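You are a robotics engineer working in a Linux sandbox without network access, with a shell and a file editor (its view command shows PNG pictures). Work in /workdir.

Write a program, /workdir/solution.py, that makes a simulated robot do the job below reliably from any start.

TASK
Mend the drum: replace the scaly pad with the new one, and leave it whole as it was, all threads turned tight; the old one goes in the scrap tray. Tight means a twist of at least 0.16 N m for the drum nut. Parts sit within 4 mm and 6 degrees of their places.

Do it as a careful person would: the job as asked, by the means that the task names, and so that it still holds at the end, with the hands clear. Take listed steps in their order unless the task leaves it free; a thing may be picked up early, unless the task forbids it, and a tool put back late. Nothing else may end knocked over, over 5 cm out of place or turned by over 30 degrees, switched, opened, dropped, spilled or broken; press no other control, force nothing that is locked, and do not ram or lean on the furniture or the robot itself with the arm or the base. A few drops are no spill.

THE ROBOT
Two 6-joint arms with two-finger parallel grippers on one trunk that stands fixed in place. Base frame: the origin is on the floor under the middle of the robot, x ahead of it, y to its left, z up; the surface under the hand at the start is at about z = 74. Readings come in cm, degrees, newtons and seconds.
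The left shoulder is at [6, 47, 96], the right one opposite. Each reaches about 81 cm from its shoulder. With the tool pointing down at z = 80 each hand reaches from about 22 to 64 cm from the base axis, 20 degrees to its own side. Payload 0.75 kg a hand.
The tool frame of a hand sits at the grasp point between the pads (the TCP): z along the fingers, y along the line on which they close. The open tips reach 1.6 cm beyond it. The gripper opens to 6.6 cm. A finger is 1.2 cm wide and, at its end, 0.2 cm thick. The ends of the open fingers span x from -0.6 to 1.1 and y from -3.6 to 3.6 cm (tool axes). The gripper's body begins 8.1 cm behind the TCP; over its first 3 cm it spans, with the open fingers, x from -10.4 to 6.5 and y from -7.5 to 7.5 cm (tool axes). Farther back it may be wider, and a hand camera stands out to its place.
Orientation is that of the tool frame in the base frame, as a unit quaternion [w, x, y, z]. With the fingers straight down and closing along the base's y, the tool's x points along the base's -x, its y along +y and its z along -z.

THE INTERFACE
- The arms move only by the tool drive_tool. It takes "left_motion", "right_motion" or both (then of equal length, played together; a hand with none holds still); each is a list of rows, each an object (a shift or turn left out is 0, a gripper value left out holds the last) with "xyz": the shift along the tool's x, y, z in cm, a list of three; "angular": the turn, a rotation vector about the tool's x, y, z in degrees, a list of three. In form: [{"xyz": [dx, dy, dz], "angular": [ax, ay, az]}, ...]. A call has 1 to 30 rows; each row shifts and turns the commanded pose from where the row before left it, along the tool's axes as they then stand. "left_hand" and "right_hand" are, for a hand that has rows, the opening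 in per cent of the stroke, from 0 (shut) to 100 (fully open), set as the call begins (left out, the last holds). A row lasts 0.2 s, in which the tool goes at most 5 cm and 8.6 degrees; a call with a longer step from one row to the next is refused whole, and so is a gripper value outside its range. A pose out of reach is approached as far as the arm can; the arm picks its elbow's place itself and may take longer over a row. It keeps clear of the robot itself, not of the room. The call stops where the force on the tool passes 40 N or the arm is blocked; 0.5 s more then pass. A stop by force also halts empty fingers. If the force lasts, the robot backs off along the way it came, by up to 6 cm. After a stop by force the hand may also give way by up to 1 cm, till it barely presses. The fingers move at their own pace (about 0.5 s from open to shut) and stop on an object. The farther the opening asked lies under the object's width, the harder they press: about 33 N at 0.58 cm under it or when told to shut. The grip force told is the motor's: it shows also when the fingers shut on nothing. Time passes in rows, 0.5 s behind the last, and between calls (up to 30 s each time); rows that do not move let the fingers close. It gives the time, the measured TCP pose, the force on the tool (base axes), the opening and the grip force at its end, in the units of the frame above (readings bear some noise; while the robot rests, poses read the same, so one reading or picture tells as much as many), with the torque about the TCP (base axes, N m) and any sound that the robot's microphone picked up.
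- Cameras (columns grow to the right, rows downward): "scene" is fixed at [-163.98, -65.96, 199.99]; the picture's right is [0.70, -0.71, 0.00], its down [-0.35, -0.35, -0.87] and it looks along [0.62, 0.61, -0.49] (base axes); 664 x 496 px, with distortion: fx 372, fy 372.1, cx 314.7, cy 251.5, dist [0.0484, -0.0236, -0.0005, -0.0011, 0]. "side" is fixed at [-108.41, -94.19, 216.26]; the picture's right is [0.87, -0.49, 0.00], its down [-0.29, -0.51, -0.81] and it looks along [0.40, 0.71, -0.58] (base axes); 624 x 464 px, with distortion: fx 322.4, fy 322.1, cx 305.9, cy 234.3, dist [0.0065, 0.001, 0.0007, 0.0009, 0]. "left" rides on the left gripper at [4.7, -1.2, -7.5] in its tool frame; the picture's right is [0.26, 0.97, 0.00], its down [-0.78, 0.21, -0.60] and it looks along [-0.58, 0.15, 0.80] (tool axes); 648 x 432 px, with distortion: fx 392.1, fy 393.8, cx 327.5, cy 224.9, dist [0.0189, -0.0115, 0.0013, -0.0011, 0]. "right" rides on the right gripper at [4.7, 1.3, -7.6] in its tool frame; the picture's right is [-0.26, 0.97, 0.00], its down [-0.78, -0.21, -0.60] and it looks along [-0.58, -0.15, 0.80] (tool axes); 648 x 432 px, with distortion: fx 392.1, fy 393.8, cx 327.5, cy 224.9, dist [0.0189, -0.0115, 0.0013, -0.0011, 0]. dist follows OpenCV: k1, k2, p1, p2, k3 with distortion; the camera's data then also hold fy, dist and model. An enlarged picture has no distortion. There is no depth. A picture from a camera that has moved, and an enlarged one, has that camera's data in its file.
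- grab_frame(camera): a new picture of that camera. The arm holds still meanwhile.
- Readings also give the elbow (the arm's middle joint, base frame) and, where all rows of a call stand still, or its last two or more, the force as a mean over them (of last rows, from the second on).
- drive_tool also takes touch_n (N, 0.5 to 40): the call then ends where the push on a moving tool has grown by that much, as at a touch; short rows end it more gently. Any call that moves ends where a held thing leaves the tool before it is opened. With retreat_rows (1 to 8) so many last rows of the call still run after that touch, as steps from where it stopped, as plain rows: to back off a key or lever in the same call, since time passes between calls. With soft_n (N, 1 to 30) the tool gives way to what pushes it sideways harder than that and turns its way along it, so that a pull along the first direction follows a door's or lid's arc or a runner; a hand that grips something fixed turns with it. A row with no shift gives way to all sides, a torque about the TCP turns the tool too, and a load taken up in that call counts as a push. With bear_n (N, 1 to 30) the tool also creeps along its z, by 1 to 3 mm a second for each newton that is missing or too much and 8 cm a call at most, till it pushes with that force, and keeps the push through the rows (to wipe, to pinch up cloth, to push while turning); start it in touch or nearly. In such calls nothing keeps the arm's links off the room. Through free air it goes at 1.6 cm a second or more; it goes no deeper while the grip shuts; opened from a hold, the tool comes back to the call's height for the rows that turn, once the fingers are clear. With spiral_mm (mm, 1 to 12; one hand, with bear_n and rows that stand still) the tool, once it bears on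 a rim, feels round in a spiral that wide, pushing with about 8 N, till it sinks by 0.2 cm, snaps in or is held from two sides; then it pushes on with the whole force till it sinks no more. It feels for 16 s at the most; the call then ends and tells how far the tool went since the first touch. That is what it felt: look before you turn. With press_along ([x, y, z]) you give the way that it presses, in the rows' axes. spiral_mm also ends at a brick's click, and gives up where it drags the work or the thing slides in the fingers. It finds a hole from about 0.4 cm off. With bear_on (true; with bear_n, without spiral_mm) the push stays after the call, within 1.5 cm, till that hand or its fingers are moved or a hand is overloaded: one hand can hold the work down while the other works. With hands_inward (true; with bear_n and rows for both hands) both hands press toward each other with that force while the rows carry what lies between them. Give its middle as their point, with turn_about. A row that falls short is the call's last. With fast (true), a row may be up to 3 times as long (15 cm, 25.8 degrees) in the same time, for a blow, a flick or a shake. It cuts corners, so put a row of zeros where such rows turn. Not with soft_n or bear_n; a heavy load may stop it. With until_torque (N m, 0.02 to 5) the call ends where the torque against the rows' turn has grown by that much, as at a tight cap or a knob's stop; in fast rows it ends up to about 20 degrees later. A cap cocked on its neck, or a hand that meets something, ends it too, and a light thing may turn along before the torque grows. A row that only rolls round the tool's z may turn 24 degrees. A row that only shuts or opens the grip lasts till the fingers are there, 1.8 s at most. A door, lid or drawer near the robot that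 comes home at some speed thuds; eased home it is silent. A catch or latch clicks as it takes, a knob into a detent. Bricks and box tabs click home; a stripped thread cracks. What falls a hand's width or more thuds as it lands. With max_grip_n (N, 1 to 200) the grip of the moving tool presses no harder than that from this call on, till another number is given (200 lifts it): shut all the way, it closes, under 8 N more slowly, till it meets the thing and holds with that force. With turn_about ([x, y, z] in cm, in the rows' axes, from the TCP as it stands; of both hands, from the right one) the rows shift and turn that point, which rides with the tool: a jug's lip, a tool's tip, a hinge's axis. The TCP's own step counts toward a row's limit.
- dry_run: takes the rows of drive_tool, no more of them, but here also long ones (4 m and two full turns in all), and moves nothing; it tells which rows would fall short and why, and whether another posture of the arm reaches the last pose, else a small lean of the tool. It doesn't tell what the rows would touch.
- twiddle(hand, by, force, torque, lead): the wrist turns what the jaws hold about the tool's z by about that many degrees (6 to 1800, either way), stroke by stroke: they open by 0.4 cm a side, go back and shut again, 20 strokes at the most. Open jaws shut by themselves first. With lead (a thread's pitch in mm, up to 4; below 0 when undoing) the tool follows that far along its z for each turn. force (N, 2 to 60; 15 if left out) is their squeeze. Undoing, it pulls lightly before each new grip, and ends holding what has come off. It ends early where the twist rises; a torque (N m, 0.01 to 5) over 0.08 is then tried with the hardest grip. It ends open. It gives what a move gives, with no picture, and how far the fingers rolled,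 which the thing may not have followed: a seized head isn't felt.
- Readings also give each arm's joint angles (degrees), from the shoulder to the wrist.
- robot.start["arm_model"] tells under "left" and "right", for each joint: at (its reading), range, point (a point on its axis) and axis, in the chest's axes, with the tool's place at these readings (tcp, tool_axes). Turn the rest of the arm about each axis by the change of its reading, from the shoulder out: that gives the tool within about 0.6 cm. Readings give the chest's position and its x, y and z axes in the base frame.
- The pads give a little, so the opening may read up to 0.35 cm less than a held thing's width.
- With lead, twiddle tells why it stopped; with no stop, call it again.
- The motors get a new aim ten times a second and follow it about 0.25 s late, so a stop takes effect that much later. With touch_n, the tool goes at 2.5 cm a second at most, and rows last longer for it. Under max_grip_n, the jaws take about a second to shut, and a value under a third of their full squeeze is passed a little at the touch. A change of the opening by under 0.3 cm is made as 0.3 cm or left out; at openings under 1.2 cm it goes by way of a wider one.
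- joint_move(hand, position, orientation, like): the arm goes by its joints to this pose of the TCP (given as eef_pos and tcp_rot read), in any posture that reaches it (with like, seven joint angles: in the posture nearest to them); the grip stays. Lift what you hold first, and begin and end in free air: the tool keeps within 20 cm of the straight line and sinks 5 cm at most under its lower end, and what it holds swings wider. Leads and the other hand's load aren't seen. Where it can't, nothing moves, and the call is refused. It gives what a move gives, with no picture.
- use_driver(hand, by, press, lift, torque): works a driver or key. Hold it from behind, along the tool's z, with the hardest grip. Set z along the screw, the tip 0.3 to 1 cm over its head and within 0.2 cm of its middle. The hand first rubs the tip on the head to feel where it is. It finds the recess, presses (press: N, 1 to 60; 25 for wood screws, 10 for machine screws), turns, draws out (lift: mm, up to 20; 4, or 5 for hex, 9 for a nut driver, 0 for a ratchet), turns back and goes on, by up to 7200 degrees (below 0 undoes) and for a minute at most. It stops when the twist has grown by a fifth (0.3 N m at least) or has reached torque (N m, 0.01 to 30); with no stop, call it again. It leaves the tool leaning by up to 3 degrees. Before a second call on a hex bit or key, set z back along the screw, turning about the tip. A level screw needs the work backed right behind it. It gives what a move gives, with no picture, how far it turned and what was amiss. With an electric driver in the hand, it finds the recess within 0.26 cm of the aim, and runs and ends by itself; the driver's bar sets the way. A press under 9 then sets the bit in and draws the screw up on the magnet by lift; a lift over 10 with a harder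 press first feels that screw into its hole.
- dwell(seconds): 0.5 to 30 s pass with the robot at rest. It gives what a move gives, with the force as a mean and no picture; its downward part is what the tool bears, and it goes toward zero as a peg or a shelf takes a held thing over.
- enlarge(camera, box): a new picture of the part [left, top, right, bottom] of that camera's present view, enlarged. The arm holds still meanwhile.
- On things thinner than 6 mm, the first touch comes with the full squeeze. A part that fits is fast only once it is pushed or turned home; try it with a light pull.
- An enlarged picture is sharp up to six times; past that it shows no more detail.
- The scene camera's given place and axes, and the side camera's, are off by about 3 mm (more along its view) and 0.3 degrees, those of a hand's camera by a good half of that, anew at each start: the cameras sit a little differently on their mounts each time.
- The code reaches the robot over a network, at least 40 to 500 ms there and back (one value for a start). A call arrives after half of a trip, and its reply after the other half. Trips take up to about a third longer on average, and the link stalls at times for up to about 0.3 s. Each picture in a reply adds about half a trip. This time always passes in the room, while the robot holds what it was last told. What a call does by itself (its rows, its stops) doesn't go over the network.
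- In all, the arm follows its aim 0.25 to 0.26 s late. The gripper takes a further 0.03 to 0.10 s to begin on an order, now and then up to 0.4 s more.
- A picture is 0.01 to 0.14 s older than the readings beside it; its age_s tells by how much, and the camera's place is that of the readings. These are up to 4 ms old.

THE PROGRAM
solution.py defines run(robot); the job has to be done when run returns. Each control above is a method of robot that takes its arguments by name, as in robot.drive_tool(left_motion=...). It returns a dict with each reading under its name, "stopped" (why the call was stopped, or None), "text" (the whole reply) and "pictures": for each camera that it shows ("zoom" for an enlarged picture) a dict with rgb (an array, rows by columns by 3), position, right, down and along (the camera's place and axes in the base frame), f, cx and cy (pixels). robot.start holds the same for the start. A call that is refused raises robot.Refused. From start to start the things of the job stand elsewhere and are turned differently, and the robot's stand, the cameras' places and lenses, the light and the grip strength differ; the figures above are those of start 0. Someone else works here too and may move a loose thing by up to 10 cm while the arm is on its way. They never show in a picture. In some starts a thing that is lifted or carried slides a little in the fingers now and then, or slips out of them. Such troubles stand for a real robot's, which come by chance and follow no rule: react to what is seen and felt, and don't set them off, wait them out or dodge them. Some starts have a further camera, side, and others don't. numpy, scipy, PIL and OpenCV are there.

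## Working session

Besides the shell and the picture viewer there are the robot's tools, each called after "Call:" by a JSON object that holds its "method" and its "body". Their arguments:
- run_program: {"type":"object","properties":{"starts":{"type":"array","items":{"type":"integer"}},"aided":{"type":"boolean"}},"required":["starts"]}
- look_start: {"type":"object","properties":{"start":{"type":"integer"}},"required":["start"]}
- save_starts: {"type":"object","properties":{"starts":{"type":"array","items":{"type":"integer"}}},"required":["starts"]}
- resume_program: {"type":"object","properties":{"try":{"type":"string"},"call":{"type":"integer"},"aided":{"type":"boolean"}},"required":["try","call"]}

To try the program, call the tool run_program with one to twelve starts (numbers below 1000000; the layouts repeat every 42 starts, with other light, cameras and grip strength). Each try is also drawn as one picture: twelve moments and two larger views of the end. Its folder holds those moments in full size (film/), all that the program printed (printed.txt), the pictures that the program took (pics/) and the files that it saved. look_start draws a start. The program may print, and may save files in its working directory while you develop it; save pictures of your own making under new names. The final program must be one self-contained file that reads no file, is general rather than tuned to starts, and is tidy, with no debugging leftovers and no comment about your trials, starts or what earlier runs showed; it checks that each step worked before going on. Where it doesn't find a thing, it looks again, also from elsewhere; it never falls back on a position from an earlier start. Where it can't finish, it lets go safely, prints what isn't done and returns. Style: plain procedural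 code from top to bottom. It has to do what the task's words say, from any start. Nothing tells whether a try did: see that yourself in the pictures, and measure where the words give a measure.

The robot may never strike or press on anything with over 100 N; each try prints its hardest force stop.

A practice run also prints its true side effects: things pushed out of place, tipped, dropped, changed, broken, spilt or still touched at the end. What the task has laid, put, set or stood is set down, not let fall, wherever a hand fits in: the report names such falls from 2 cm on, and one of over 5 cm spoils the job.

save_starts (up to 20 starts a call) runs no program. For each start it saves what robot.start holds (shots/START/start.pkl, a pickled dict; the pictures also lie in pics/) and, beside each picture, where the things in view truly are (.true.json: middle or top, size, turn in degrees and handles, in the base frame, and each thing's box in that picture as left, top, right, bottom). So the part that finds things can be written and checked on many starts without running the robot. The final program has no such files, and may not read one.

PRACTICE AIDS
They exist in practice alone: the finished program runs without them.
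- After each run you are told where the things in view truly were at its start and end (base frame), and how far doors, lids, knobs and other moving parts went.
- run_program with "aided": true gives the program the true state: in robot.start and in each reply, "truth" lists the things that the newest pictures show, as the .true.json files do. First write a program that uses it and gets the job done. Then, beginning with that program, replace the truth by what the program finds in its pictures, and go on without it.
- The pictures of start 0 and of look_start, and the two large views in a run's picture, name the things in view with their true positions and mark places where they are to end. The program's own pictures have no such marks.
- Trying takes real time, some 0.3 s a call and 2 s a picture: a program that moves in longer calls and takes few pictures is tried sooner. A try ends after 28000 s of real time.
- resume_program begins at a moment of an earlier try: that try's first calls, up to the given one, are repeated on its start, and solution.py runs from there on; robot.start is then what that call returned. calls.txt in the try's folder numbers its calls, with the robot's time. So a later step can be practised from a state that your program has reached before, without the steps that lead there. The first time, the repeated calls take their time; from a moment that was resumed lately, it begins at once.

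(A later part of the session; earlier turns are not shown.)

```bash
cd /workdir; wc -l src/*.py; cat src/a_head.py src/b_arm.py
```

```text
   80 src/a_head.py
  248 src/b_arm.py
  282 src/c_eye.py
   70 src/d_calib.py
   64 src/e_survey.py
  318 src/f_parts.py
   83 src/g_pads.py
   70 src/h_job.py
 1215 total
"""Mend the drum: take off bush, nut, collar and wheel, change the pad, and build it up again.

Lengths are in cm, angles in degrees. The arms read their joints some degrees wrong, so each
arm is first calibrated on the drum's wheel, and every part is measured by a hand camera right
before it is gripped or put in place.
"""
from types import SimpleNamespace

import cv2
import numpy as np
from scipy.ndimage import gaussian_filter1d
from scipy.optimize import least_squares
from scipy.spatial.transform import Rotation

UP = np.array([0., 0., 1.])
UPRIGHT = np.eye(3)
TABLE = 74.0
BOARD = TABLE + 1.2
PIN_TOP = TABLE + 21.6
CARRY = TABLE + 28
STROKE = 6.6
PITCH = 10
PINCH = np.array([.25, 0, 1.2])
TOUCH = 2.2
THREAD = .125
NUT_RUN = .8
TIGHT = .17

# Parts as stacks of cylinders (radius, from, to), measured from their foot. "rings" are further
# edges (x, y, radius, height), "face" is the round face to search for (radius, height), "tint"
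# is ln(red/green), ln(blue/green), and "seat" is the foot's height on the drum.
HOLES = [(2.6 * np.cos(a), 2.6 * np.sin(a), .79, 1.2) for a in np.radians(np.arange(0, 360, 60))]
WHEEL = SimpleNamespace(name='end wheel', solids=[(6.8, .8, 1.2), (1.2, 1.2, 2.8)], rings=HOLES + [(0, 0, 1.2, 2.8)],
                        face=(6.8, 1.2), bore=3.5, tint=(-.14, .08), seat=TABLE + 14.6, width=2.25, pinch=2.1, mouth=.8, catch=.3)
COLLAR = SimpleNamespace(name='thrust collar', solids=[(1.1, 0, 1.)], rings=[(0, 0, 1.1, 1.), (0, 0, .55, 1.)],
                         face=(1.1, 1.), bore=.5, tint=(.85, -.36), seat=TABLE + 17.4, width=2.05, pinch=.75, mouth=0, catch=.25)
NUT = SimpleNamespace(name='drum nut', solids=[(1.47, .3, 1.4)], rings=[(0, 0, 1.47, 1.4), (0, 0, .42, 1.4)],
                      face=(1.47, 1.4), bore=.45, tint=(.25, -.87), seat=TABLE + 18.4, width=2.78, pinch=.85, mouth=0, catch=.17)
BUSH = SimpleNamespace(name='axle bush', solids=[(.85, 0, 1.75), (.7, 1.75, 1.9)], rings=[],
                       face=(.8, 1.8), bore=0, tint=(.03, -.08), seat=TABLE + 20.05, width=1.6, pinch=1., mouth=0, catch=.14)
PAD = SimpleNamespace(name='new pad', solids=[(6.2, .2, 11.8)], rings=[(0, 0, 6.2, 11.8), (0, 0, 4.27, 11.8)],
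                      face=(6.2, 11.8), bore=4.4, tint=(-.42, .18), seat=TABLE + 3.4)
OLD_PAD = SimpleNamespace(**dict(vars(PAD), name='scaly pad', tint=(.06, -.15)))
TRAY_TINT = (.97, -.13)
TABLE_TINT = (-.07, -.02)

# How far a part may be from where it is expected: three shifts and three turns, as fit() takes them.
UNKNOWN = (3, 3, 2, 5, 5, 10)
ON_TABLE = (1, 1, .3, 1, 1, 10)
ON_DRUM = (1, 1, .5, 2, 2, 10)
IN_HAND = (.3, .08, .2, .15, .15, 10)
ON_AXLE = (.04, .04, .3, .3, .3, 10)

# The order in which places round about an aim are tried.
ROUND_ABOUT = np.array([(x, y, 0) for x, y in (
    (0, 0), (1, 0), (-1, 0), (0, 1), (0, -1), (0, 0), (2, 0), (-2, 0), (1.4, 1.2), (-1.4, -1.2),
    (1.4, -1.2), (-1.4, 1.2), (0, 2), (0, -2), (3, 0), (-3, 0))])

# Shares of a fitted outline that must lie on edges.
FAIR, GOOD = .55, .8

# The camera's place and the edges of the open fingers (outer edge, tip, inner edge) on the right hand.
MOUNT = np.array([4.7, 1.25, -7.55])
FINGERS = np.array([[[1.081, -4.433, 0], [.885, -3.267, 1.551], [-.138, -3.267, 1.551], [-1.381, -3.741, -1]],
                    [[1.137, 4.249, 0], [.919, 3.289, 1.552], [-.127, 3.278, 1.551], [-1.478, 3.692, -1]]])

# How far each joint trails its command, held back by friction.
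SLACK = np.array([.3, .7, .5, .15, .05, .3])
JOINTS = [0, 1, 3, 4, 5, 6]

link = SimpleNamespace(robot=None, now=None, heard='')


class Trouble(Exception):
    """A step did not work."""


class Lost(Trouble):
    """The hand no longer holds its part."""


# ---------------------------------------------------------------- kinematics

def turn(vector):
    return cv2.Rodrigues(np.radians(np.asarray(vector, float)))[0]


def turn_vector(matrix):
    return Rotation.from_matrix(matrix).as_rotvec(degrees=True)


def heading(angle):
    return np.array([np.cos(np.radians(angle)), np.sin(np.radians(angle)), 0])


def at_height(point, z):
    return np.array([point[0], point[1], z], float)


def new_arm(name, start):
    model = start['arm_model'][name]
    chest = np.array(start['chest position'], float)
    axes = np.array(model['axis'], float)[JOINTS]
    points = np.array(model['point'], float)[JOINTS] + chest
    arm = SimpleNamespace(
        name=name, side=1 if name == 'left' else -1, at=np.array(model['at'], float)[JOINTS],
        limits=np.array(model['range'], float)[JOINTS], axes=axes / np.linalg.norm(axes, axis=1)[:, None],
        points=points, shoulder=points[1], tcp=np.array(model['tcp']) + chest,
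        frame=Rotation.from_matrix(np.array(model['tool_axes']).T).as_matrix(),
        offset=np.zeros(6), lag=np.zeros(6), sightings=[], drum=None, drum_axes=UPRIGHT, holds=None)
    return arm


def forward(arm, q):
    """Tool position, tool axes and Jacobian (per degree) at the joint angles q."""
    rot, shift, axes, points = np.eye(3), np.zeros(3), [], []
    for axis, point, angle in zip(arm.axes, arm.points, q - arm.at):
        axes.append(rot @ axis)
        points.append(rot @ point + shift)
        step = turn(axis * angle)
        shift = shift + rot @ (point - step @ point)
        rot = rot @ step
    p = rot @ arm.tcp + shift
    return p, rot @ arm.frame, np.vstack([np.radians(np.cross(axes, p - np.array(points)).T), np.array(axes).T])


def read_pose(arm):
    w, x, y, z = link.now[arm.name + '_tcp_rot']
    return np.array(link.now[arm.name + '_eef_pos'], float), Rotation.from_quat([x, y, z, w]).as_matrix()


def joints(arm):
    """The joint readings, refined by the more finely given tool position."""
    q = np.array(link.now[arm.name + '_joint angles'], float)[JOINTS]
    p, rot = read_pose(arm)
    p0, rot0, jacobian = forward(arm, q)
    weight = np.array([100, 100, 100, 24, 24, 24.])
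    miss = np.r_[p - p0, turn_vector(rot @ rot0.T)]
    return q + np.linalg.lstsq(np.vstack([jacobian * weight[:, None], 28 * np.eye(6)]),
                               np.r_[miss * weight, np.zeros(6)], rcond=None)[0]


def pose(arm):
    """Where the tool truly is, as far as the calibration tells."""
    return forward(arm, joints(arm) + arm.offset)[:2]


def inverse(arm, p, rot, q):
    """Joint readings, near q, at which the tool truly has the given pose."""
    for _ in range(60):
        p0, rot0, jacobian = forward(arm, q + arm.offset)
        miss = np.r_[p - p0, turn_vector(rot @ rot0.T)]
        if np.abs(miss).max() < 1e-3:
            break
        step = np.linalg.solve(jacobian.T @ jacobian + 1e-5 * np.eye(6), jacobian.T @ miss)
        q = np.clip(q + step * min(1, 15 / np.abs(step).max()), arm.limits[:, 0] + 3, arm.limits[:, 1] - 3)
    return q


def bearing(arm, point):
    return np.degrees(np.arctan2(point[1] - arm.shoulder[1], point[0] - arm.shoulder[0]))


def pointing(yaw, pitch):
    """Tool axes for fingers that point down, raised by pitch toward the direction yaw."""
    return turn([0, 0, yaw]) @ turn([0, -pitch, 0]) @ np.diag([-1., 1., -1.])


def stretch(arm, p, rot):
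    """Distance from the shoulder to the wrist."""
    return np.linalg.norm(p - 20 * rot[:, 2] - arm.shoulder)


# ---------------------------------------------------------------- motion

def drive(arm, rows, opening=None, **options):
    """Play the rows. False if the arm was stopped or fell short."""
    if opening is not None:
        options[arm.name + '_hand'] = float(np.clip(100 * opening / STROKE, 0, 100))
    for first in range(0, len(rows), 30):
        link.now = link.robot.drive_tool(**{arm.name + '_motion': rows[first:first + 30]}, **options)
        text = link.now['text']
        link.heard += ''.join(line for line in text.splitlines() if line.startswith('heard'))
        if link.now['stopped']:
            arm.lag = np.zeros(6)
            if 'left the tool' in link.now['stopped']:
                raise Lost('a part slipped out of the fingers')
            return False
        if 'out of reach' in text:
            return False
    return True


def rows_between(arm, q0, q1, step):
    """Rows that lead on a straight line from the pose at q0 to the pose at q1."""
    (p0, rot, _), (p1, rot1, _) = forward(arm, q0), forward(arm, q1)
    twist = turn_vector(rot.T @ rot1)
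    count = int(max(1, np.ceil(np.linalg.norm(p1 - p0) / step), np.ceil(np.linalg.norm(twist) / min(8.4, 5 * step))))
    rows = []
    for _ in range(count):
        rows.append({'xyz': (rot.T @ (p1 - p0) / count).tolist(), 'angular': (twist / count).tolist()})
        rot = rot @ turn(twist / count)
    return rows


def travel(arm, p, rot, step=3., **options):
    """One straight move, with the joints' lag allowed for; it ends within some millimetres."""
    q = joints(arm)
    p0, rot0 = pose(arm)
    twist = turn_vector(rot @ rot0.T)
    count = int(max(1, np.ceil(np.linalg.norm(p - p0) / step), np.ceil(np.linalg.norm(twist) / 7)))
    rows = []
    for share in np.arange(1, count + 1) / count:
        after = inverse(arm, p0 + share * (p - p0), turn(share * twist) @ rot0, q)
        lag = np.clip(arm.lag + 6 * (after - q), -SLACK, SLACK)
        rows += rows_between(arm, q + arm.lag, after + lag, 1.6 * step)
        q, arm.lag = after, lag
    return drive(arm, rows, **options)


def nudge(arm, change, first=np.zeros(6), **options):
    """Change the joints' commands a little, the part "first" ahead of the rest, and keep track of their lag."""
    q = joints(arm)
    rows = rows_between(arm, q, q + first, 1.6) if np.abs(first).max() > .25 else []
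    rows += rows_between(arm, q + first * bool(rows), q + change, .6)
    done = drive(arm, rows + [{}], **options)
    moved = joints(arm) - q
    if done:
        arm.lag = np.where(np.abs(moved) > .15, SLACK * np.sign(moved), np.clip(arm.lag + change - moved, -SLACK, SLACK))
    return done, moved


def settle(arm, p, rot, across=.05, along=.12, tries=14, **options):
    """Bring the tool to a nearby pose, moving as few joints as will do. False if it didn't get there."""
    weight = np.array([50, 50, 20, 1.7, 1.7, 1.7])
    for attempt in range(tries + 1):
        p0, rot0, jacobian = forward(arm, joints(arm) + arm.offset)
        miss = np.r_[p - p0, turn_vector(rot @ rot0.T)]
        if np.hypot(*miss[:2]) < across and abs(miss[2]) < along and np.linalg.norm(miss[3:]) < 1.3:
            return True
        if attempt == tries:
            break
        best = np.inf
        for choice in np.ndindex(2, 2, 2, 2):
            used = np.flatnonzero(choice[:3] + (1, 1) + choice[3:])
            system = np.vstack([jacobian[:, used] * weight[:, None], .3 * np.eye(len(used))])
            wish = np.r_[miss * weight, np.zeros(len(used))]
            x = np.linalg.lstsq(system, wish, rcond=None)[0]
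            cost = ((system @ x - wish) ** 2).sum() + .7 * len(used)
            if cost < best:
                best, need = cost, np.zeros(6)
                need[used] = x
        take_up = np.where(need != 0, .9 * SLACK * np.sign(need) - arm.lag, -.3 * arm.lag)
        done, moved = nudge(arm, .9 * need + take_up, take_up, **options)
        if not done:
            break
        stuck = (np.abs(need) > .1) & (np.abs(moved) < .1)
        arm.lag -= stuck * np.sign(need) * SLACK * .25
    return False


def grip(arm, opening, force=200):
    drive(arm, [{}] * 3, opening, max_grip_n=force)
    return link.now[arm.name + '_opening']


def load(arm):
    """The torque (N m) with which the shoulder's lifting joint is pushed up."""
    column = forward(arm, joints(arm))[2][:, 1]
    wrench = np.r_[np.degrees(link.now[arm.name + '_ft_force']) / 100, link.now[arm.name + '_wrist_torque']]
    return column @ wrench * np.sign(column[2])


def heave(arm, angle):
    """Raise (or lower) the arm by its lifting joint alone, which keeps the tool from straying sideways."""
    change = np.zeros(6)
    change[1] = angle * np.sign(forward(arm, joints(arm))[2][2, 1])
    return nudge(arm, change)[0]


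def dive(arm, depth, limit=TOUCH):
    """Sink in small steps. True if the tool got that deep, False if it met something before."""
    bottom = pose(arm)[0][2] - depth
    for _ in range(30):
        if not heave(arm, -.3) or load(arm) > limit:
            break
        if pose(arm)[0][2] < bottom:
            return True
    return False


def ease(arm, rise=0.):
    """Take the pressure off whatever the tool bears on, and rise by so much."""
    top = pose(arm)[0][2] + rise
    for _ in range(20):
        if load(arm) < .3 * TOUCH and (not rise or pose(arm)[0][2] > top):
            break
        heave(arm, .5)


def reach(arm, p, rot, step=3., **options):
    """Travel to a pose; it is trouble if the arm doesn't get there."""
    for _ in range(2):
        travel(arm, p, rot, step, **options)
        there, axes = pose(arm)
        if np.linalg.norm(there - p) < 1.6 and np.linalg.norm(turn_vector(axes @ rot.T)) < 7:
            return
        if link.now['stopped']:
            break
    raise Trouble('the %s arm could not get to %s' % (arm.name, np.round(p)))


def go_over(arm, p, rot, **options):
    """Go to a pose by way of a height that clears the drum."""
    here, axes = pose(arm)
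    far = np.linalg.norm((p - here)[:2]) > 12
    height = max(CARRY if far else min(here[2], p[2]), p[2] if p[2] < CARRY else CARRY)
    if here[2] < height - 1.5:
        reach(arm, at_height(here, height), axes)
    if p[2] < height - 1.5:
        reach(arm, at_height(p, height), rot)
    reach(arm, p, rot, **options)


def rest(arm):
    yaw = -20 * arm.side
    go_over(arm, at_height(arm.shoulder + 32 * heading(yaw), TABLE + 36), pointing(yaw, 0), opening=STROKE)
```

```bash
cd /workdir; cat src/c_eye.py src/d_calib.py src/e_survey.py
```

```text
# ---------------------------------------------------------------- pictures

def camera_axes(picture):
    return Rotation.from_matrix(np.stack([picture['right'], picture['down'], picture['along']], 1)).as_matrix()


def project(view, points):
    local = (points - view.eye) @ view.axes
    depth = np.maximum(local[..., 2], .5)
    x, y = local[..., 0] / depth, local[..., 1] / depth
    k1, k2, p1, p2, k3 = view.dist
    r2 = np.minimum(x * x + y * y, 1.5)
    gain = 1 + r2 * (k1 + r2 * (k2 + r2 * k3))
    x, y = x * gain + 2 * p1 * x * y + p2 * (r2 + 2 * x * x), y * gain + p1 * (r2 + 2 * y * y) + 2 * p2 * x * y
    return np.stack([x, y], -1) * view.focal + view.centre


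def new_view(picture, eye, axes):
    image = 16 * np.sqrt(picture['rgb'].astype(np.float32))
    slope = np.linalg.norm(cv2.Sobel(cv2.GaussianBlur(image, (0, 0), 1.), cv2.CV_32F, 1, 0) / 8, axis=2)
    covered = np.ones(image.shape[:2], np.uint8)
    covered[3:-3, 3:-3] = 0
    return SimpleNamespace(image=image, grain=max(.5, float(np.median(slope))), covered=covered, eye=eye, axes=axes,
                           focal=np.array([picture['f'], picture.get('fy', picture['f'])]),
                           centre=np.array([picture['cx'], picture['cy']]), dist=picture.get('dist', np.zeros(5)))


def cover(view, points, margin):
    """Mark the part of the picture that lies behind a convex body."""
    hull = cv2.convexHull(np.clip(project(view, points), -5000, 5000).astype(np.int32))
    cv2.fillConvexPoly(view.covered, hull, 1)
    cv2.polylines(view.covered, [hull], True, 1, 2 * margin)


def finger_edges(arm):
    closed = (STROKE - link.now[arm.name + '_opening']) / 2
    return (FINGERS + np.array([[[0, closed, 0]], [[0, -closed, 0]]])) * [1, -arm.side, 1]


def view_of(arm, picture):
    p, rot = pose(arm)
    view = new_view(picture, p + rot @ arm.eye, rot @ arm.eye_axes)
    view.q, view.tcp, view.rot = joints(arm), p, rot
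    for finger in finger_edges(arm):
        ends = [finger[1] + 3.5 * (finger[0] - finger[1]), finger[2] + 2.6 * (finger[3] - finger[2])]
        cover(view, p + np.vstack([finger, ends]) @ rot.T, 4)
    return view


def look(arm):
    return view_of(arm, link.robot.grab_frame(camera=arm.name)['pictures'][arm.name])


def sample(image, pixels, mode=cv2.INTER_LINEAR):
    pixels = pixels.astype(np.float32)
    return cv2.remap(image, pixels[..., 0], pixels[..., 1], mode, borderMode=cv2.BORDER_REPLICATE)


def find_edges(view, points, tangents, window):
    """Look for an edge across each model point. Gives how far off it is (pixels), how clear it is,
    and how that distance changes as the point moves."""
    pixels = project(view, points)
    along = project(view, points + .01 * tangents) - pixels
    along /= np.linalg.norm(along, axis=1)[:, None] + 1e-12
    normal = along[:, ::-1] * [1, -1]
    rate = np.stack([((project(view, points + .01 * e) - pixels) * normal).sum(1) * 100 for e in np.eye(3)], 1)
    steps = np.arange(-window - 2, window + 2.01, .5)
    lines = pixels[:, None] + steps[None, :, None] * normal[:, None]
    profile = sum(sample(view.image, lines + shift * along[:, None]) for shift in (-1.5, 0, 1.5)) / 3
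    slope = 2 * np.linalg.norm(gaussian_filter1d(profile, 1.6, axis=1, order=1), axis=2)
    peak = np.zeros(slope.shape, bool)
    peak[:, 3:-3] = (slope[:, 3:-3] >= slope[:, 2:-4]) & (slope[:, 3:-3] > slope[:, 4:-2])
    peak &= sample(view.covered, lines, cv2.INTER_NEAREST) == 0
    score = peak * np.minimum(slope, 12 * view.grain + .2 * slope) * np.exp(-.5 * (steps / (.7 * window)) ** 2)
    row, best = np.arange(len(points)), np.clip(score.argmax(1), 1, len(steps) - 2)
    before, top, after = slope[row, best - 1], slope[row, best], slope[row, best + 1]
    distance = steps[best] + .25 * np.clip((before - after) / np.minimum(before - 2 * top + after, -1e-6), -1, 1)
    return distance, peak[row, best] * top / view.grain, rate


def robust_step(rates, distances, weights, scale, stiffness, pull):
    """Least-squares step in which outliers count for little; stiffness draws it toward pull."""
    x = np.zeros(rates.shape[1])
    for spread in (2 * scale, 1.5 * scale, scale, scale, scale, scale):
        w = weights / (1 + ((rates @ x - distances) / spread) ** 2) / max(scale, 1) ** 2
        x = np.linalg.solve(rates.T @ (w[:, None] * rates) + stiffness, rates.T @ (w * distances) + stiffness @ pull)
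    return x


def calibrate_camera(arm, picture):
    """Find the camera's place on the hand from the edges of the open fingers. False if they aren't found."""
    arm.eye_axes = read_pose(arm)[1].T @ camera_axes(picture)
    mount = MOUNT * [1, -arm.side, 1]
    view = new_view(picture, mount, arm.eye_axes)
    points, tangents = [], []
    for finger in finger_edges(arm):
        for a, b, count, end in zip(finger[:-1], finger[1:], (12, 6, 12), (.12, .2, .12)):
            points += [a + t * (b - a) for t in np.linspace(end, 1 - end, count)]
            tangents += [b - a] * count
    best = -1
    for seed in np.vstack([np.zeros(3), .35 * np.eye(3), -.35 * np.eye(3)]):
        view.eye = mount + seed
        for window in (20, 16, 10, 5, 3):
            distance, clear, rate = find_edges(view, np.array(points), np.array(tangents), window)
            view.eye = view.eye + robust_step(-rate, distance, 1. * (clear > 3), window / 5, 2 * np.eye(3), mount - view.eye)
        support = np.mean((np.abs(distance) < 1) & (clear > 3))
        if support > best:
            best, arm.eye = support, view.eye
        if best > .9:
            break
    return best > .65


# ---------------------------------------------------------------- finding round parts

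def circle(x, y, radius, z, count):
    angles = np.linspace(0, 2 * np.pi, count, endpoint=False)
    outward = np.stack([np.cos(angles), np.sin(angles), np.zeros(count)], 1)
    return radius * outward + [x, y, z], outward


def hidden(points, eye, solids):
    """Which of the points lie behind or inside one of the cylinders."""
    ray = eye - points
    a, b = (ray[:, :2] ** 2).sum(1), (points[:, :2] * ray[:, :2]).sum(1)
    result = np.zeros(len(points), bool)
    for radius, low, high in solids:
        square = b * b - a * ((points[:, :2] ** 2).sum(1) - (radius - .03) ** 2)
        root = np.sqrt(np.maximum(square, 0))
        t0, t1 = (low + .02 - points[:, 2]) / ray[:, 2], (high - .02 - points[:, 2]) / ray[:, 2]
        enter = np.maximum(np.maximum((-b - root) / a, np.minimum(t0, t1)), 0)
        leave = np.minimum(np.minimum((-b + root) / a, np.maximum(t0, t1)), 1)
        result |= (square > 0) & (enter < leave)
    return result


def outline(shape, eye):
    """Points and tangents along the edges of a shape that can be seen from eye."""
    per_cm = 70 / np.linalg.norm(eye - [0, 0, shape.solids[0][2]])
    points, tangents = [], []
    rims = [(ring, 0) for ring in shape.rings]
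    for radius, low, high in shape.solids:
        if (0, 0, radius, high) not in shape.rings:
            rims.append(((0, 0, radius, high), -1 if eye[2] > high else 1))
        rims.append(((0, 0, radius, low), 1 if eye[2] > low else -1))
        count = int((high - low) * per_cm * np.hypot(*eye[:2]) / np.linalg.norm(eye - [0, 0, high]))
        if count > 1 and np.hypot(*eye[:2]) > 1.3 * radius:
            for side in (-1, 1):
                angle = np.degrees(np.arctan2(eye[1], eye[0]) + side * np.arccos(radius / np.hypot(*eye[:2])))
                points.append(radius * heading(angle) + np.linspace(low, high, count + 2)[1:-1, None] * UP)
                tangents.append(np.tile(UP, (count, 1)))
    for ring, half in rims:
        rim, outward = circle(*ring, int(np.clip(2 * np.pi * ring[2] * per_cm, 12, 130)))
        keep = half * ((eye - rim) * outward).sum(1) >= 0
        points.append(rim[keep])
        tangents.append(np.cross(UP, outward[keep]))
    points, tangents = np.vstack(points), np.vstack(tangents)
    keep = ~hidden(points, eye, shape.solids)
    return points[keep], tangents[keep]


def measure(view, shape, p, rot, window):
    points, tangents = outline(shape, np.linalg.solve(rot, view.eye - p))
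    points, tangents = points @ rot.T, tangents @ rot.T
    keep = sample(view.covered, project(view, p + points)[None], cv2.INTER_NEAREST)[0] == 0
    if not keep.any():
        return np.zeros(0), np.zeros(0), np.zeros((0, 6)), len(keep)
    distance, clear, rate = find_edges(view, p + points[keep], tangents[keep], window)
    return distance, clear, np.hstack([rate, np.radians(np.cross(points[keep], rate))]), len(keep)


def fit(views, shape, p, rot=UPRIGHT, play=ON_TABLE, windows=(8, 5, 3, 2)):
    """Draw a shape onto the edges in the views. play tells how far it may be off along, and turned
    about, the camera's level direction of sight, its side and the vertical. The result holds the
    shape's foot and axes, the share of its outline that is in view, and the share of that on edges."""
    side = np.cross(UP, views[0].rot[:, 1])
    frame = np.kron(np.eye(2), turn([0, 0, np.degrees(np.arctan2(side[1], side[0]))]))
    stiffness = frame @ np.diag(.6 / np.array(play) ** 2) @ frame.T
    total = np.zeros(6)
    for window in tuple(windows) + (None,):
        distance, clear, rate, count = zip(*[measure(view, shape, p, rot, window or 4) for view in views])
        distance, clear, rate = np.concatenate(distance), np.concatenate(clear), np.vstack(rate)
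        if window:
            x = robust_step(rate, distance, np.clip((clear - 2) / 3, 0, 1), window / 4, stiffness, -total)
            p, rot, total = p + x[:3], turn(x[3:]) @ rot, total + x
    on_edge = (np.abs(distance) < 1) & (clear > 3)
    return SimpleNamespace(p=p, rot=rot, seen=len(distance) / sum(count), support=on_edge.sum() / max(len(distance), 20))


def turn_to_holes(view, shape, p, rot):
    """Turn the wheel's model about its axis till its holes match those in the picture."""
    holes = SimpleNamespace(solids=shape.solids, rings=shape.rings[:6])
    scores = []
    for angle in range(0, 60, 4):
        distance, clear = measure(view, holes, p, rot @ turn([0, 0, angle]), 3)[:2]
        scores.append((np.clip(clear - 2, 0, 6) * np.exp(-distance ** 2 / 8)).sum())
    return rot @ turn([0, 0, 4 * np.argmax(scores)])


def plan(view, centre, half, cell):
    """The picture as a map of the level plane through centre: places, colours and what isn't covered."""
    steps = np.arange(-half, half + cell / 2, cell)
    places = centre + np.stack(np.meshgrid(steps, steps, [0], indexing='xy'), -1)[:, :, 0]
    pixels = project(view, places)
    blur = .4 * cell * view.focal[0] / np.linalg.norm(centre - view.eye)
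    return (places, sample(cv2.GaussianBlur(view.image, (0, 0), max(blur, .5)), pixels),
            sample(view.covered, pixels, cv2.INTER_NEAREST) == 0)


def tint(colours):
    return 2 * np.log((colours[..., [0, 2]] + 4) / (colours[..., 1:2] + 4))


def spot(view, part, foot, radius):
    """The likeliest places of a part's foot within radius of foot, by its round face and its colour."""
    size, height = part.face
    cell = size / 10
    places, colours, free = plan(view, foot + height * UP, radius + 1.4 * size, cell)
    gx, gy = cv2.Sobel(colours, cv2.CV_32F, 1, 0) / 8, cv2.Sobel(colours, cv2.CV_32F, 0, 1) / 8
    inner = cv2.erode(free.astype(np.float32), np.ones((3, 3)))
    weight = inner / ((gx * gx + gy * gy).sum(2) + (4 * view.grain) ** 2)
    x, y = np.meshgrid(np.arange(-13., 14), np.arange(-13., 14))
    ring = np.exp(-.5 * (np.hypot(x, y) - 10) ** 2) / (x * x + y * y + 1e-9)

    def gather(image, kernel):
        return cv2.filter2D(image.astype(np.float32), -1, kernel, borderType=cv2.BORDER_CONSTANT)

    whole = ring * (x * x + y * y)
    edge = gather((gx * gx - gy * gy).sum(2) * weight, ring * (x * x - y * y))
    edge += gather(2 * (gx * gy).sum(2) * weight, ring * 2 * x * y)
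    edge /= .7 * gather(inner, whole) + .3 * whole.sum()
    disc = 1. * (np.hypot(x, y) < 9.3) * (np.hypot(x, y) >= 10 * part.bore / size)
    alike = np.exp(-.5 * ((tint(colours) - part.tint) ** 2).sum(2) / .22 ** 2)
    score = edge * gather(alike * free, disc) / (.7 * gather(free, disc) + .3 * disc.sum())
    score *= np.linalg.norm(places[..., :2] - foot[:2], axis=2) <= radius
    peaks = (score == cv2.dilate(score, np.ones((7, 7)))) & (score > max(.03, .5 * score.max()))
    return (places[peaks] - height * UP)[np.argsort(-score[peaks])[:3]]


def locate(view, part, foot, radius, play=ON_TABLE, shape=None):
    """Find an upright part whose foot is within radius of the given place, or give None."""
    shape = shape or part
    pixels = part.face[0] * view.focal[0] / np.linalg.norm(foot + part.face[1] * UP - view.eye)
    windows = [w for w in (20, 14, 9, 6, 4) if w < max(pixels / 6, 5)]
    best = None
    for rise in (0, -.6, .6):
        for place in spot(view, part, foot + rise * max(play[2], .6) * UP, radius):
            if part is WHEEL:
                found = fit([view], SimpleNamespace(solids=shape.solids, rings=[]), place, UPRIGHT, play, windows)
                found = fit([view], shape, found.p, turn_to_holes(view, shape, found.p, found.rot), play, (6, 4, 3, 2))
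            else:
                found = fit([view], shape, place, UPRIGHT, play, windows + [3, 2])
            if found.seen > .3 and found.support > (best.support if best else FAIR):
                best = found
        if best and best.support > GOOD:
            break
    return best


def refit(view, shape, p, rot, play, shifts):
    """Fit a shape where it is expected, and if that is poor, also from each of the shifted places."""
    best = fit([view], shape, p, rot, play, (6, 4, 3, 2))
    if best.support < GOOD:
        for shift in shifts:
            found = fit([view], shape, p + shift, rot, play, (5, 3, 2))
            if found.seen > .3 and found.support > best.support + .02:
                best = found
    return best if best.support > FAIR else None


def stack(parts):
    """The wheel with the given parts on top of it and the axle, as one shape."""
    solids, rings = list(WHEEL.solids), list(WHEEL.rings)
    for part in parts:
        rise = part.seat - WHEEL.seat
        solids += [(radius, low + rise, high + rise) for radius, low, high in part.solids]
        rings += [(x, y, radius, z + rise) for x, y, radius, z in part.rings[:1]]
    if BUSH not in parts:
        solids.append((.3, PIN_TOP - 1.6 - WHEEL.seat, PIN_TOP - .1 - WHEEL.seat))
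    return SimpleNamespace(solids=solids, rings=rings)


# ---------------------------------------------------------------- calibration

def note_sighting(arm, view, wheel):
    arm.sightings.append((view.q, view.rot.T @ (wheel.p - view.tcp), view.rot.T @ wheel.rot[:, 2]))


def sighted(arm, sighting, offset):
    """The wheel's foot and axis by one sighting, if the joints read wrong by offset."""
    q, foot, axis = sighting
    p, rot, _ = forward(arm, q + offset)
    return p + rot @ foot, rot @ axis


def fit_offsets(arms):
    """Find the errors of the joint readings that make all sightings show one upright wheel."""
    def misses(x):
        result = [x[2:] / 1.8]
        for arm, offset in zip(arms, x[2:].reshape(-1, 6)):
            for sighting in arm.sightings:
                foot, axis = sighted(arm, sighting, offset)
                result += [(foot - [x[0], x[1], WHEEL.seat]) / .1, axis[:2] / .006]
        return np.concatenate(result)

    first = sighted(arms[0], arms[0].sightings[0], arms[0].offset)[0]
    x = least_squares(misses, np.r_[first[:2], np.zeros(6 * len(arms))], loss='soft_l1', f_scale=2).x
    for arm, offset in zip(arms, x[2:].reshape(-1, 6)):
        arm.offset = offset
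        arm.drum = sighted(arm, arm.sightings[-1], offset)[0]
    return misses(x)


def view_from(arm, target, pitch, distance, swing=0):
    """Look at target from that distance, with the fingers raised by at least pitch."""
    ray = arm.eye_axes @ [0, -.2, .98]
    for pitch in range(pitch, 65, 3):
        rot = pointing(bearing(arm, target) + swing, pitch)
        p = target - rot @ (distance * ray + arm.eye)
        if stretch(arm, p, rot) < 57.5:
            break
    go_over(arm, p, rot, opening=STROKE)
    return look(arm)


def find_drum(arms, arm):
    """Search the table for the drum's wheel, and calibrate the arm on a first view of it."""
    gazes = [other.drum for other in arms if other.drum is not None]
    gazes += [np.array([x, y, WHEEL.seat]) for x, y in ((41, 0), (41, -15), (41, 15), (30, 0), (54, 0))]
    for gaze in gazes:
        view = view_from(arm, gaze, 0, 36)
        wheel = locate(view, WHEEL, gaze, 16, UNKNOWN, stack([COLLAR, NUT, BUSH]))
        if wheel and wheel.seen > .6:
            note_sighting(arm, view, wheel)
            fit_offsets([other for other in arms if other.sightings])
            return
    raise Trouble('the drum was not found')


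def calibrate(arms, arm):
    rest_of_stack = stack([COLLAR, NUT, BUSH])
    find_drum(arms, arm)
    for pitch, distance, swing in ((24, 25, 0), (5, 27, -30 * arm.side), (5, 27, 30 * arm.side), (0, 24, 0)):
        view = view_from(arm, arm.drum + 1.2 * UP, pitch, distance, swing)
        wheel = locate(view, WHEEL, arm.drum, 4, UNKNOWN, rest_of_stack)
        if wheel:
            note_sighting(arm, view, wheel)
            fit_offsets([other for other in arms if other.sightings])
    if len(arm.sightings) < 3:
        raise Trouble('the %s arm could not be calibrated' % arm.name)



# ---------------------------------------------------------------- the surroundings

def bare_table(views, centre):
    """A map round centre: its places, and how far from each the smooth, bare table top goes on."""
    bare, rough = False, False
    for view in views:
        places, colours, free = plan(view, centre, 24, .5)
        free = cv2.erode(free.astype(np.uint8), np.ones((3, 3)), borderValue=0) > 0
        shades, tints = np.log(colours + 4), tint(colours)
        slope = np.hypot(cv2.Sobel(shades, cv2.CV_32F, 1, 0), cv2.Sobel(shades, cv2.CV_32F, 0, 1)).max(2) / 8
        near = free & (np.linalg.norm(places - centre, axis=2) < 11) & (np.linalg.norm(tints - TABLE_TINT, axis=2) < .4)
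        usual = np.median(tints[near], axis=0) if near.any() else TABLE_TINT
        bare = bare | free & (np.linalg.norm(tints - usual, axis=2) < .08)
        rough = rough | free & (slope > .014)
    return places, .5 * cv2.distanceTransform(cv2.medianBlur(np.uint8(bare & ~rough), 3), cv2.DIST_L2, 5)


def choose_places(arm, parts, tall):
    """Give each part a free place on the table beside the board, well away from the tall thing."""
    centre = at_height(arm.drum + [0, 52 * arm.side, 0], TABLE)
    views = []
    for swing in (-12, 12, 0, -25, 25):
        target = at_height(arm.shoulder + 36 * heading(bearing(arm, centre) + swing), TABLE)
        views.append(view_from(arm, target, -10, 40))
        places, room = bare_table(views, centre)
        away = np.linalg.norm((places - arm.shoulder)[..., :2], axis=2)
        room *= (places[..., 0] > 31) & (away > 28) & (away < 50) & (np.linalg.norm((places - tall)[..., :2], axis=2) > 18)
        for part in parts:
            size = part.face[0]
            score = np.minimum(room - size, 3.5) - .04 * np.abs(away - 31 - 2 * size)
            best = np.unravel_index(score.argmax(), score.shape)
            part.place = places[best] if room[best] > size + 2 else None
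            room = np.minimum(room, np.linalg.norm(places - places[best], axis=2) - size - 1)
        if len(views) > 1 and all(part.place is not None for part in parts):
            return
    raise Trouble('there is no free place on the table for the parts')


def search(arm, part, foot, radius, shape=None, play=ON_TABLE):
    """Find an upright part near a place, looking from further sides if need be."""
    distance = 20 + 2.6 * part.face[0]
    for x, y in ((0, 0), (0, 1), (0, -1), (1, 0), (-1, 0), (1, 1), (1, -1)):
        target = foot + part.face[1] * UP + .6 * radius * np.array([x, y, 0])
        found = locate(view_from(arm, target, 0, distance), part, foot, radius, play, shape)
        if found and found.seen > .55:
            return found
    raise Trouble('the %s was not found' % part.name)


def find_tray(arm):
    """The middle of the scrap tray's floor."""
    for x, y in ((0, 26), (0, 33), (0, 19), (7, 26), (-7, 26)):
        centre = at_height(arm.drum + [x, y * arm.side, 0], BOARD + 2.2)
        places, colours, free = plan(view_from(arm, centre, -5, 42), centre, 26, .4)
        red = np.uint8(free & (np.linalg.norm(tint(colours) - TRAY_TINT, axis=2) < .42))
        count, labels, stats, _ = cv2.connectedComponentsWithStats(cv2.morphologyEx(red, cv2.MORPH_OPEN, np.ones((3, 3))))
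        if count > 1:
            patch = places[labels == 1 + stats[1:, cv2.CC_STAT_AREA].argmax()]
            middle, size, _ = cv2.minAreaRect(patch[:, :2].astype(np.float32))
            if 16.5 < min(size) and max(size) < 22:
                return at_height(middle, BOARD + .4)
    raise Trouble('the scrap tray was not found')
```

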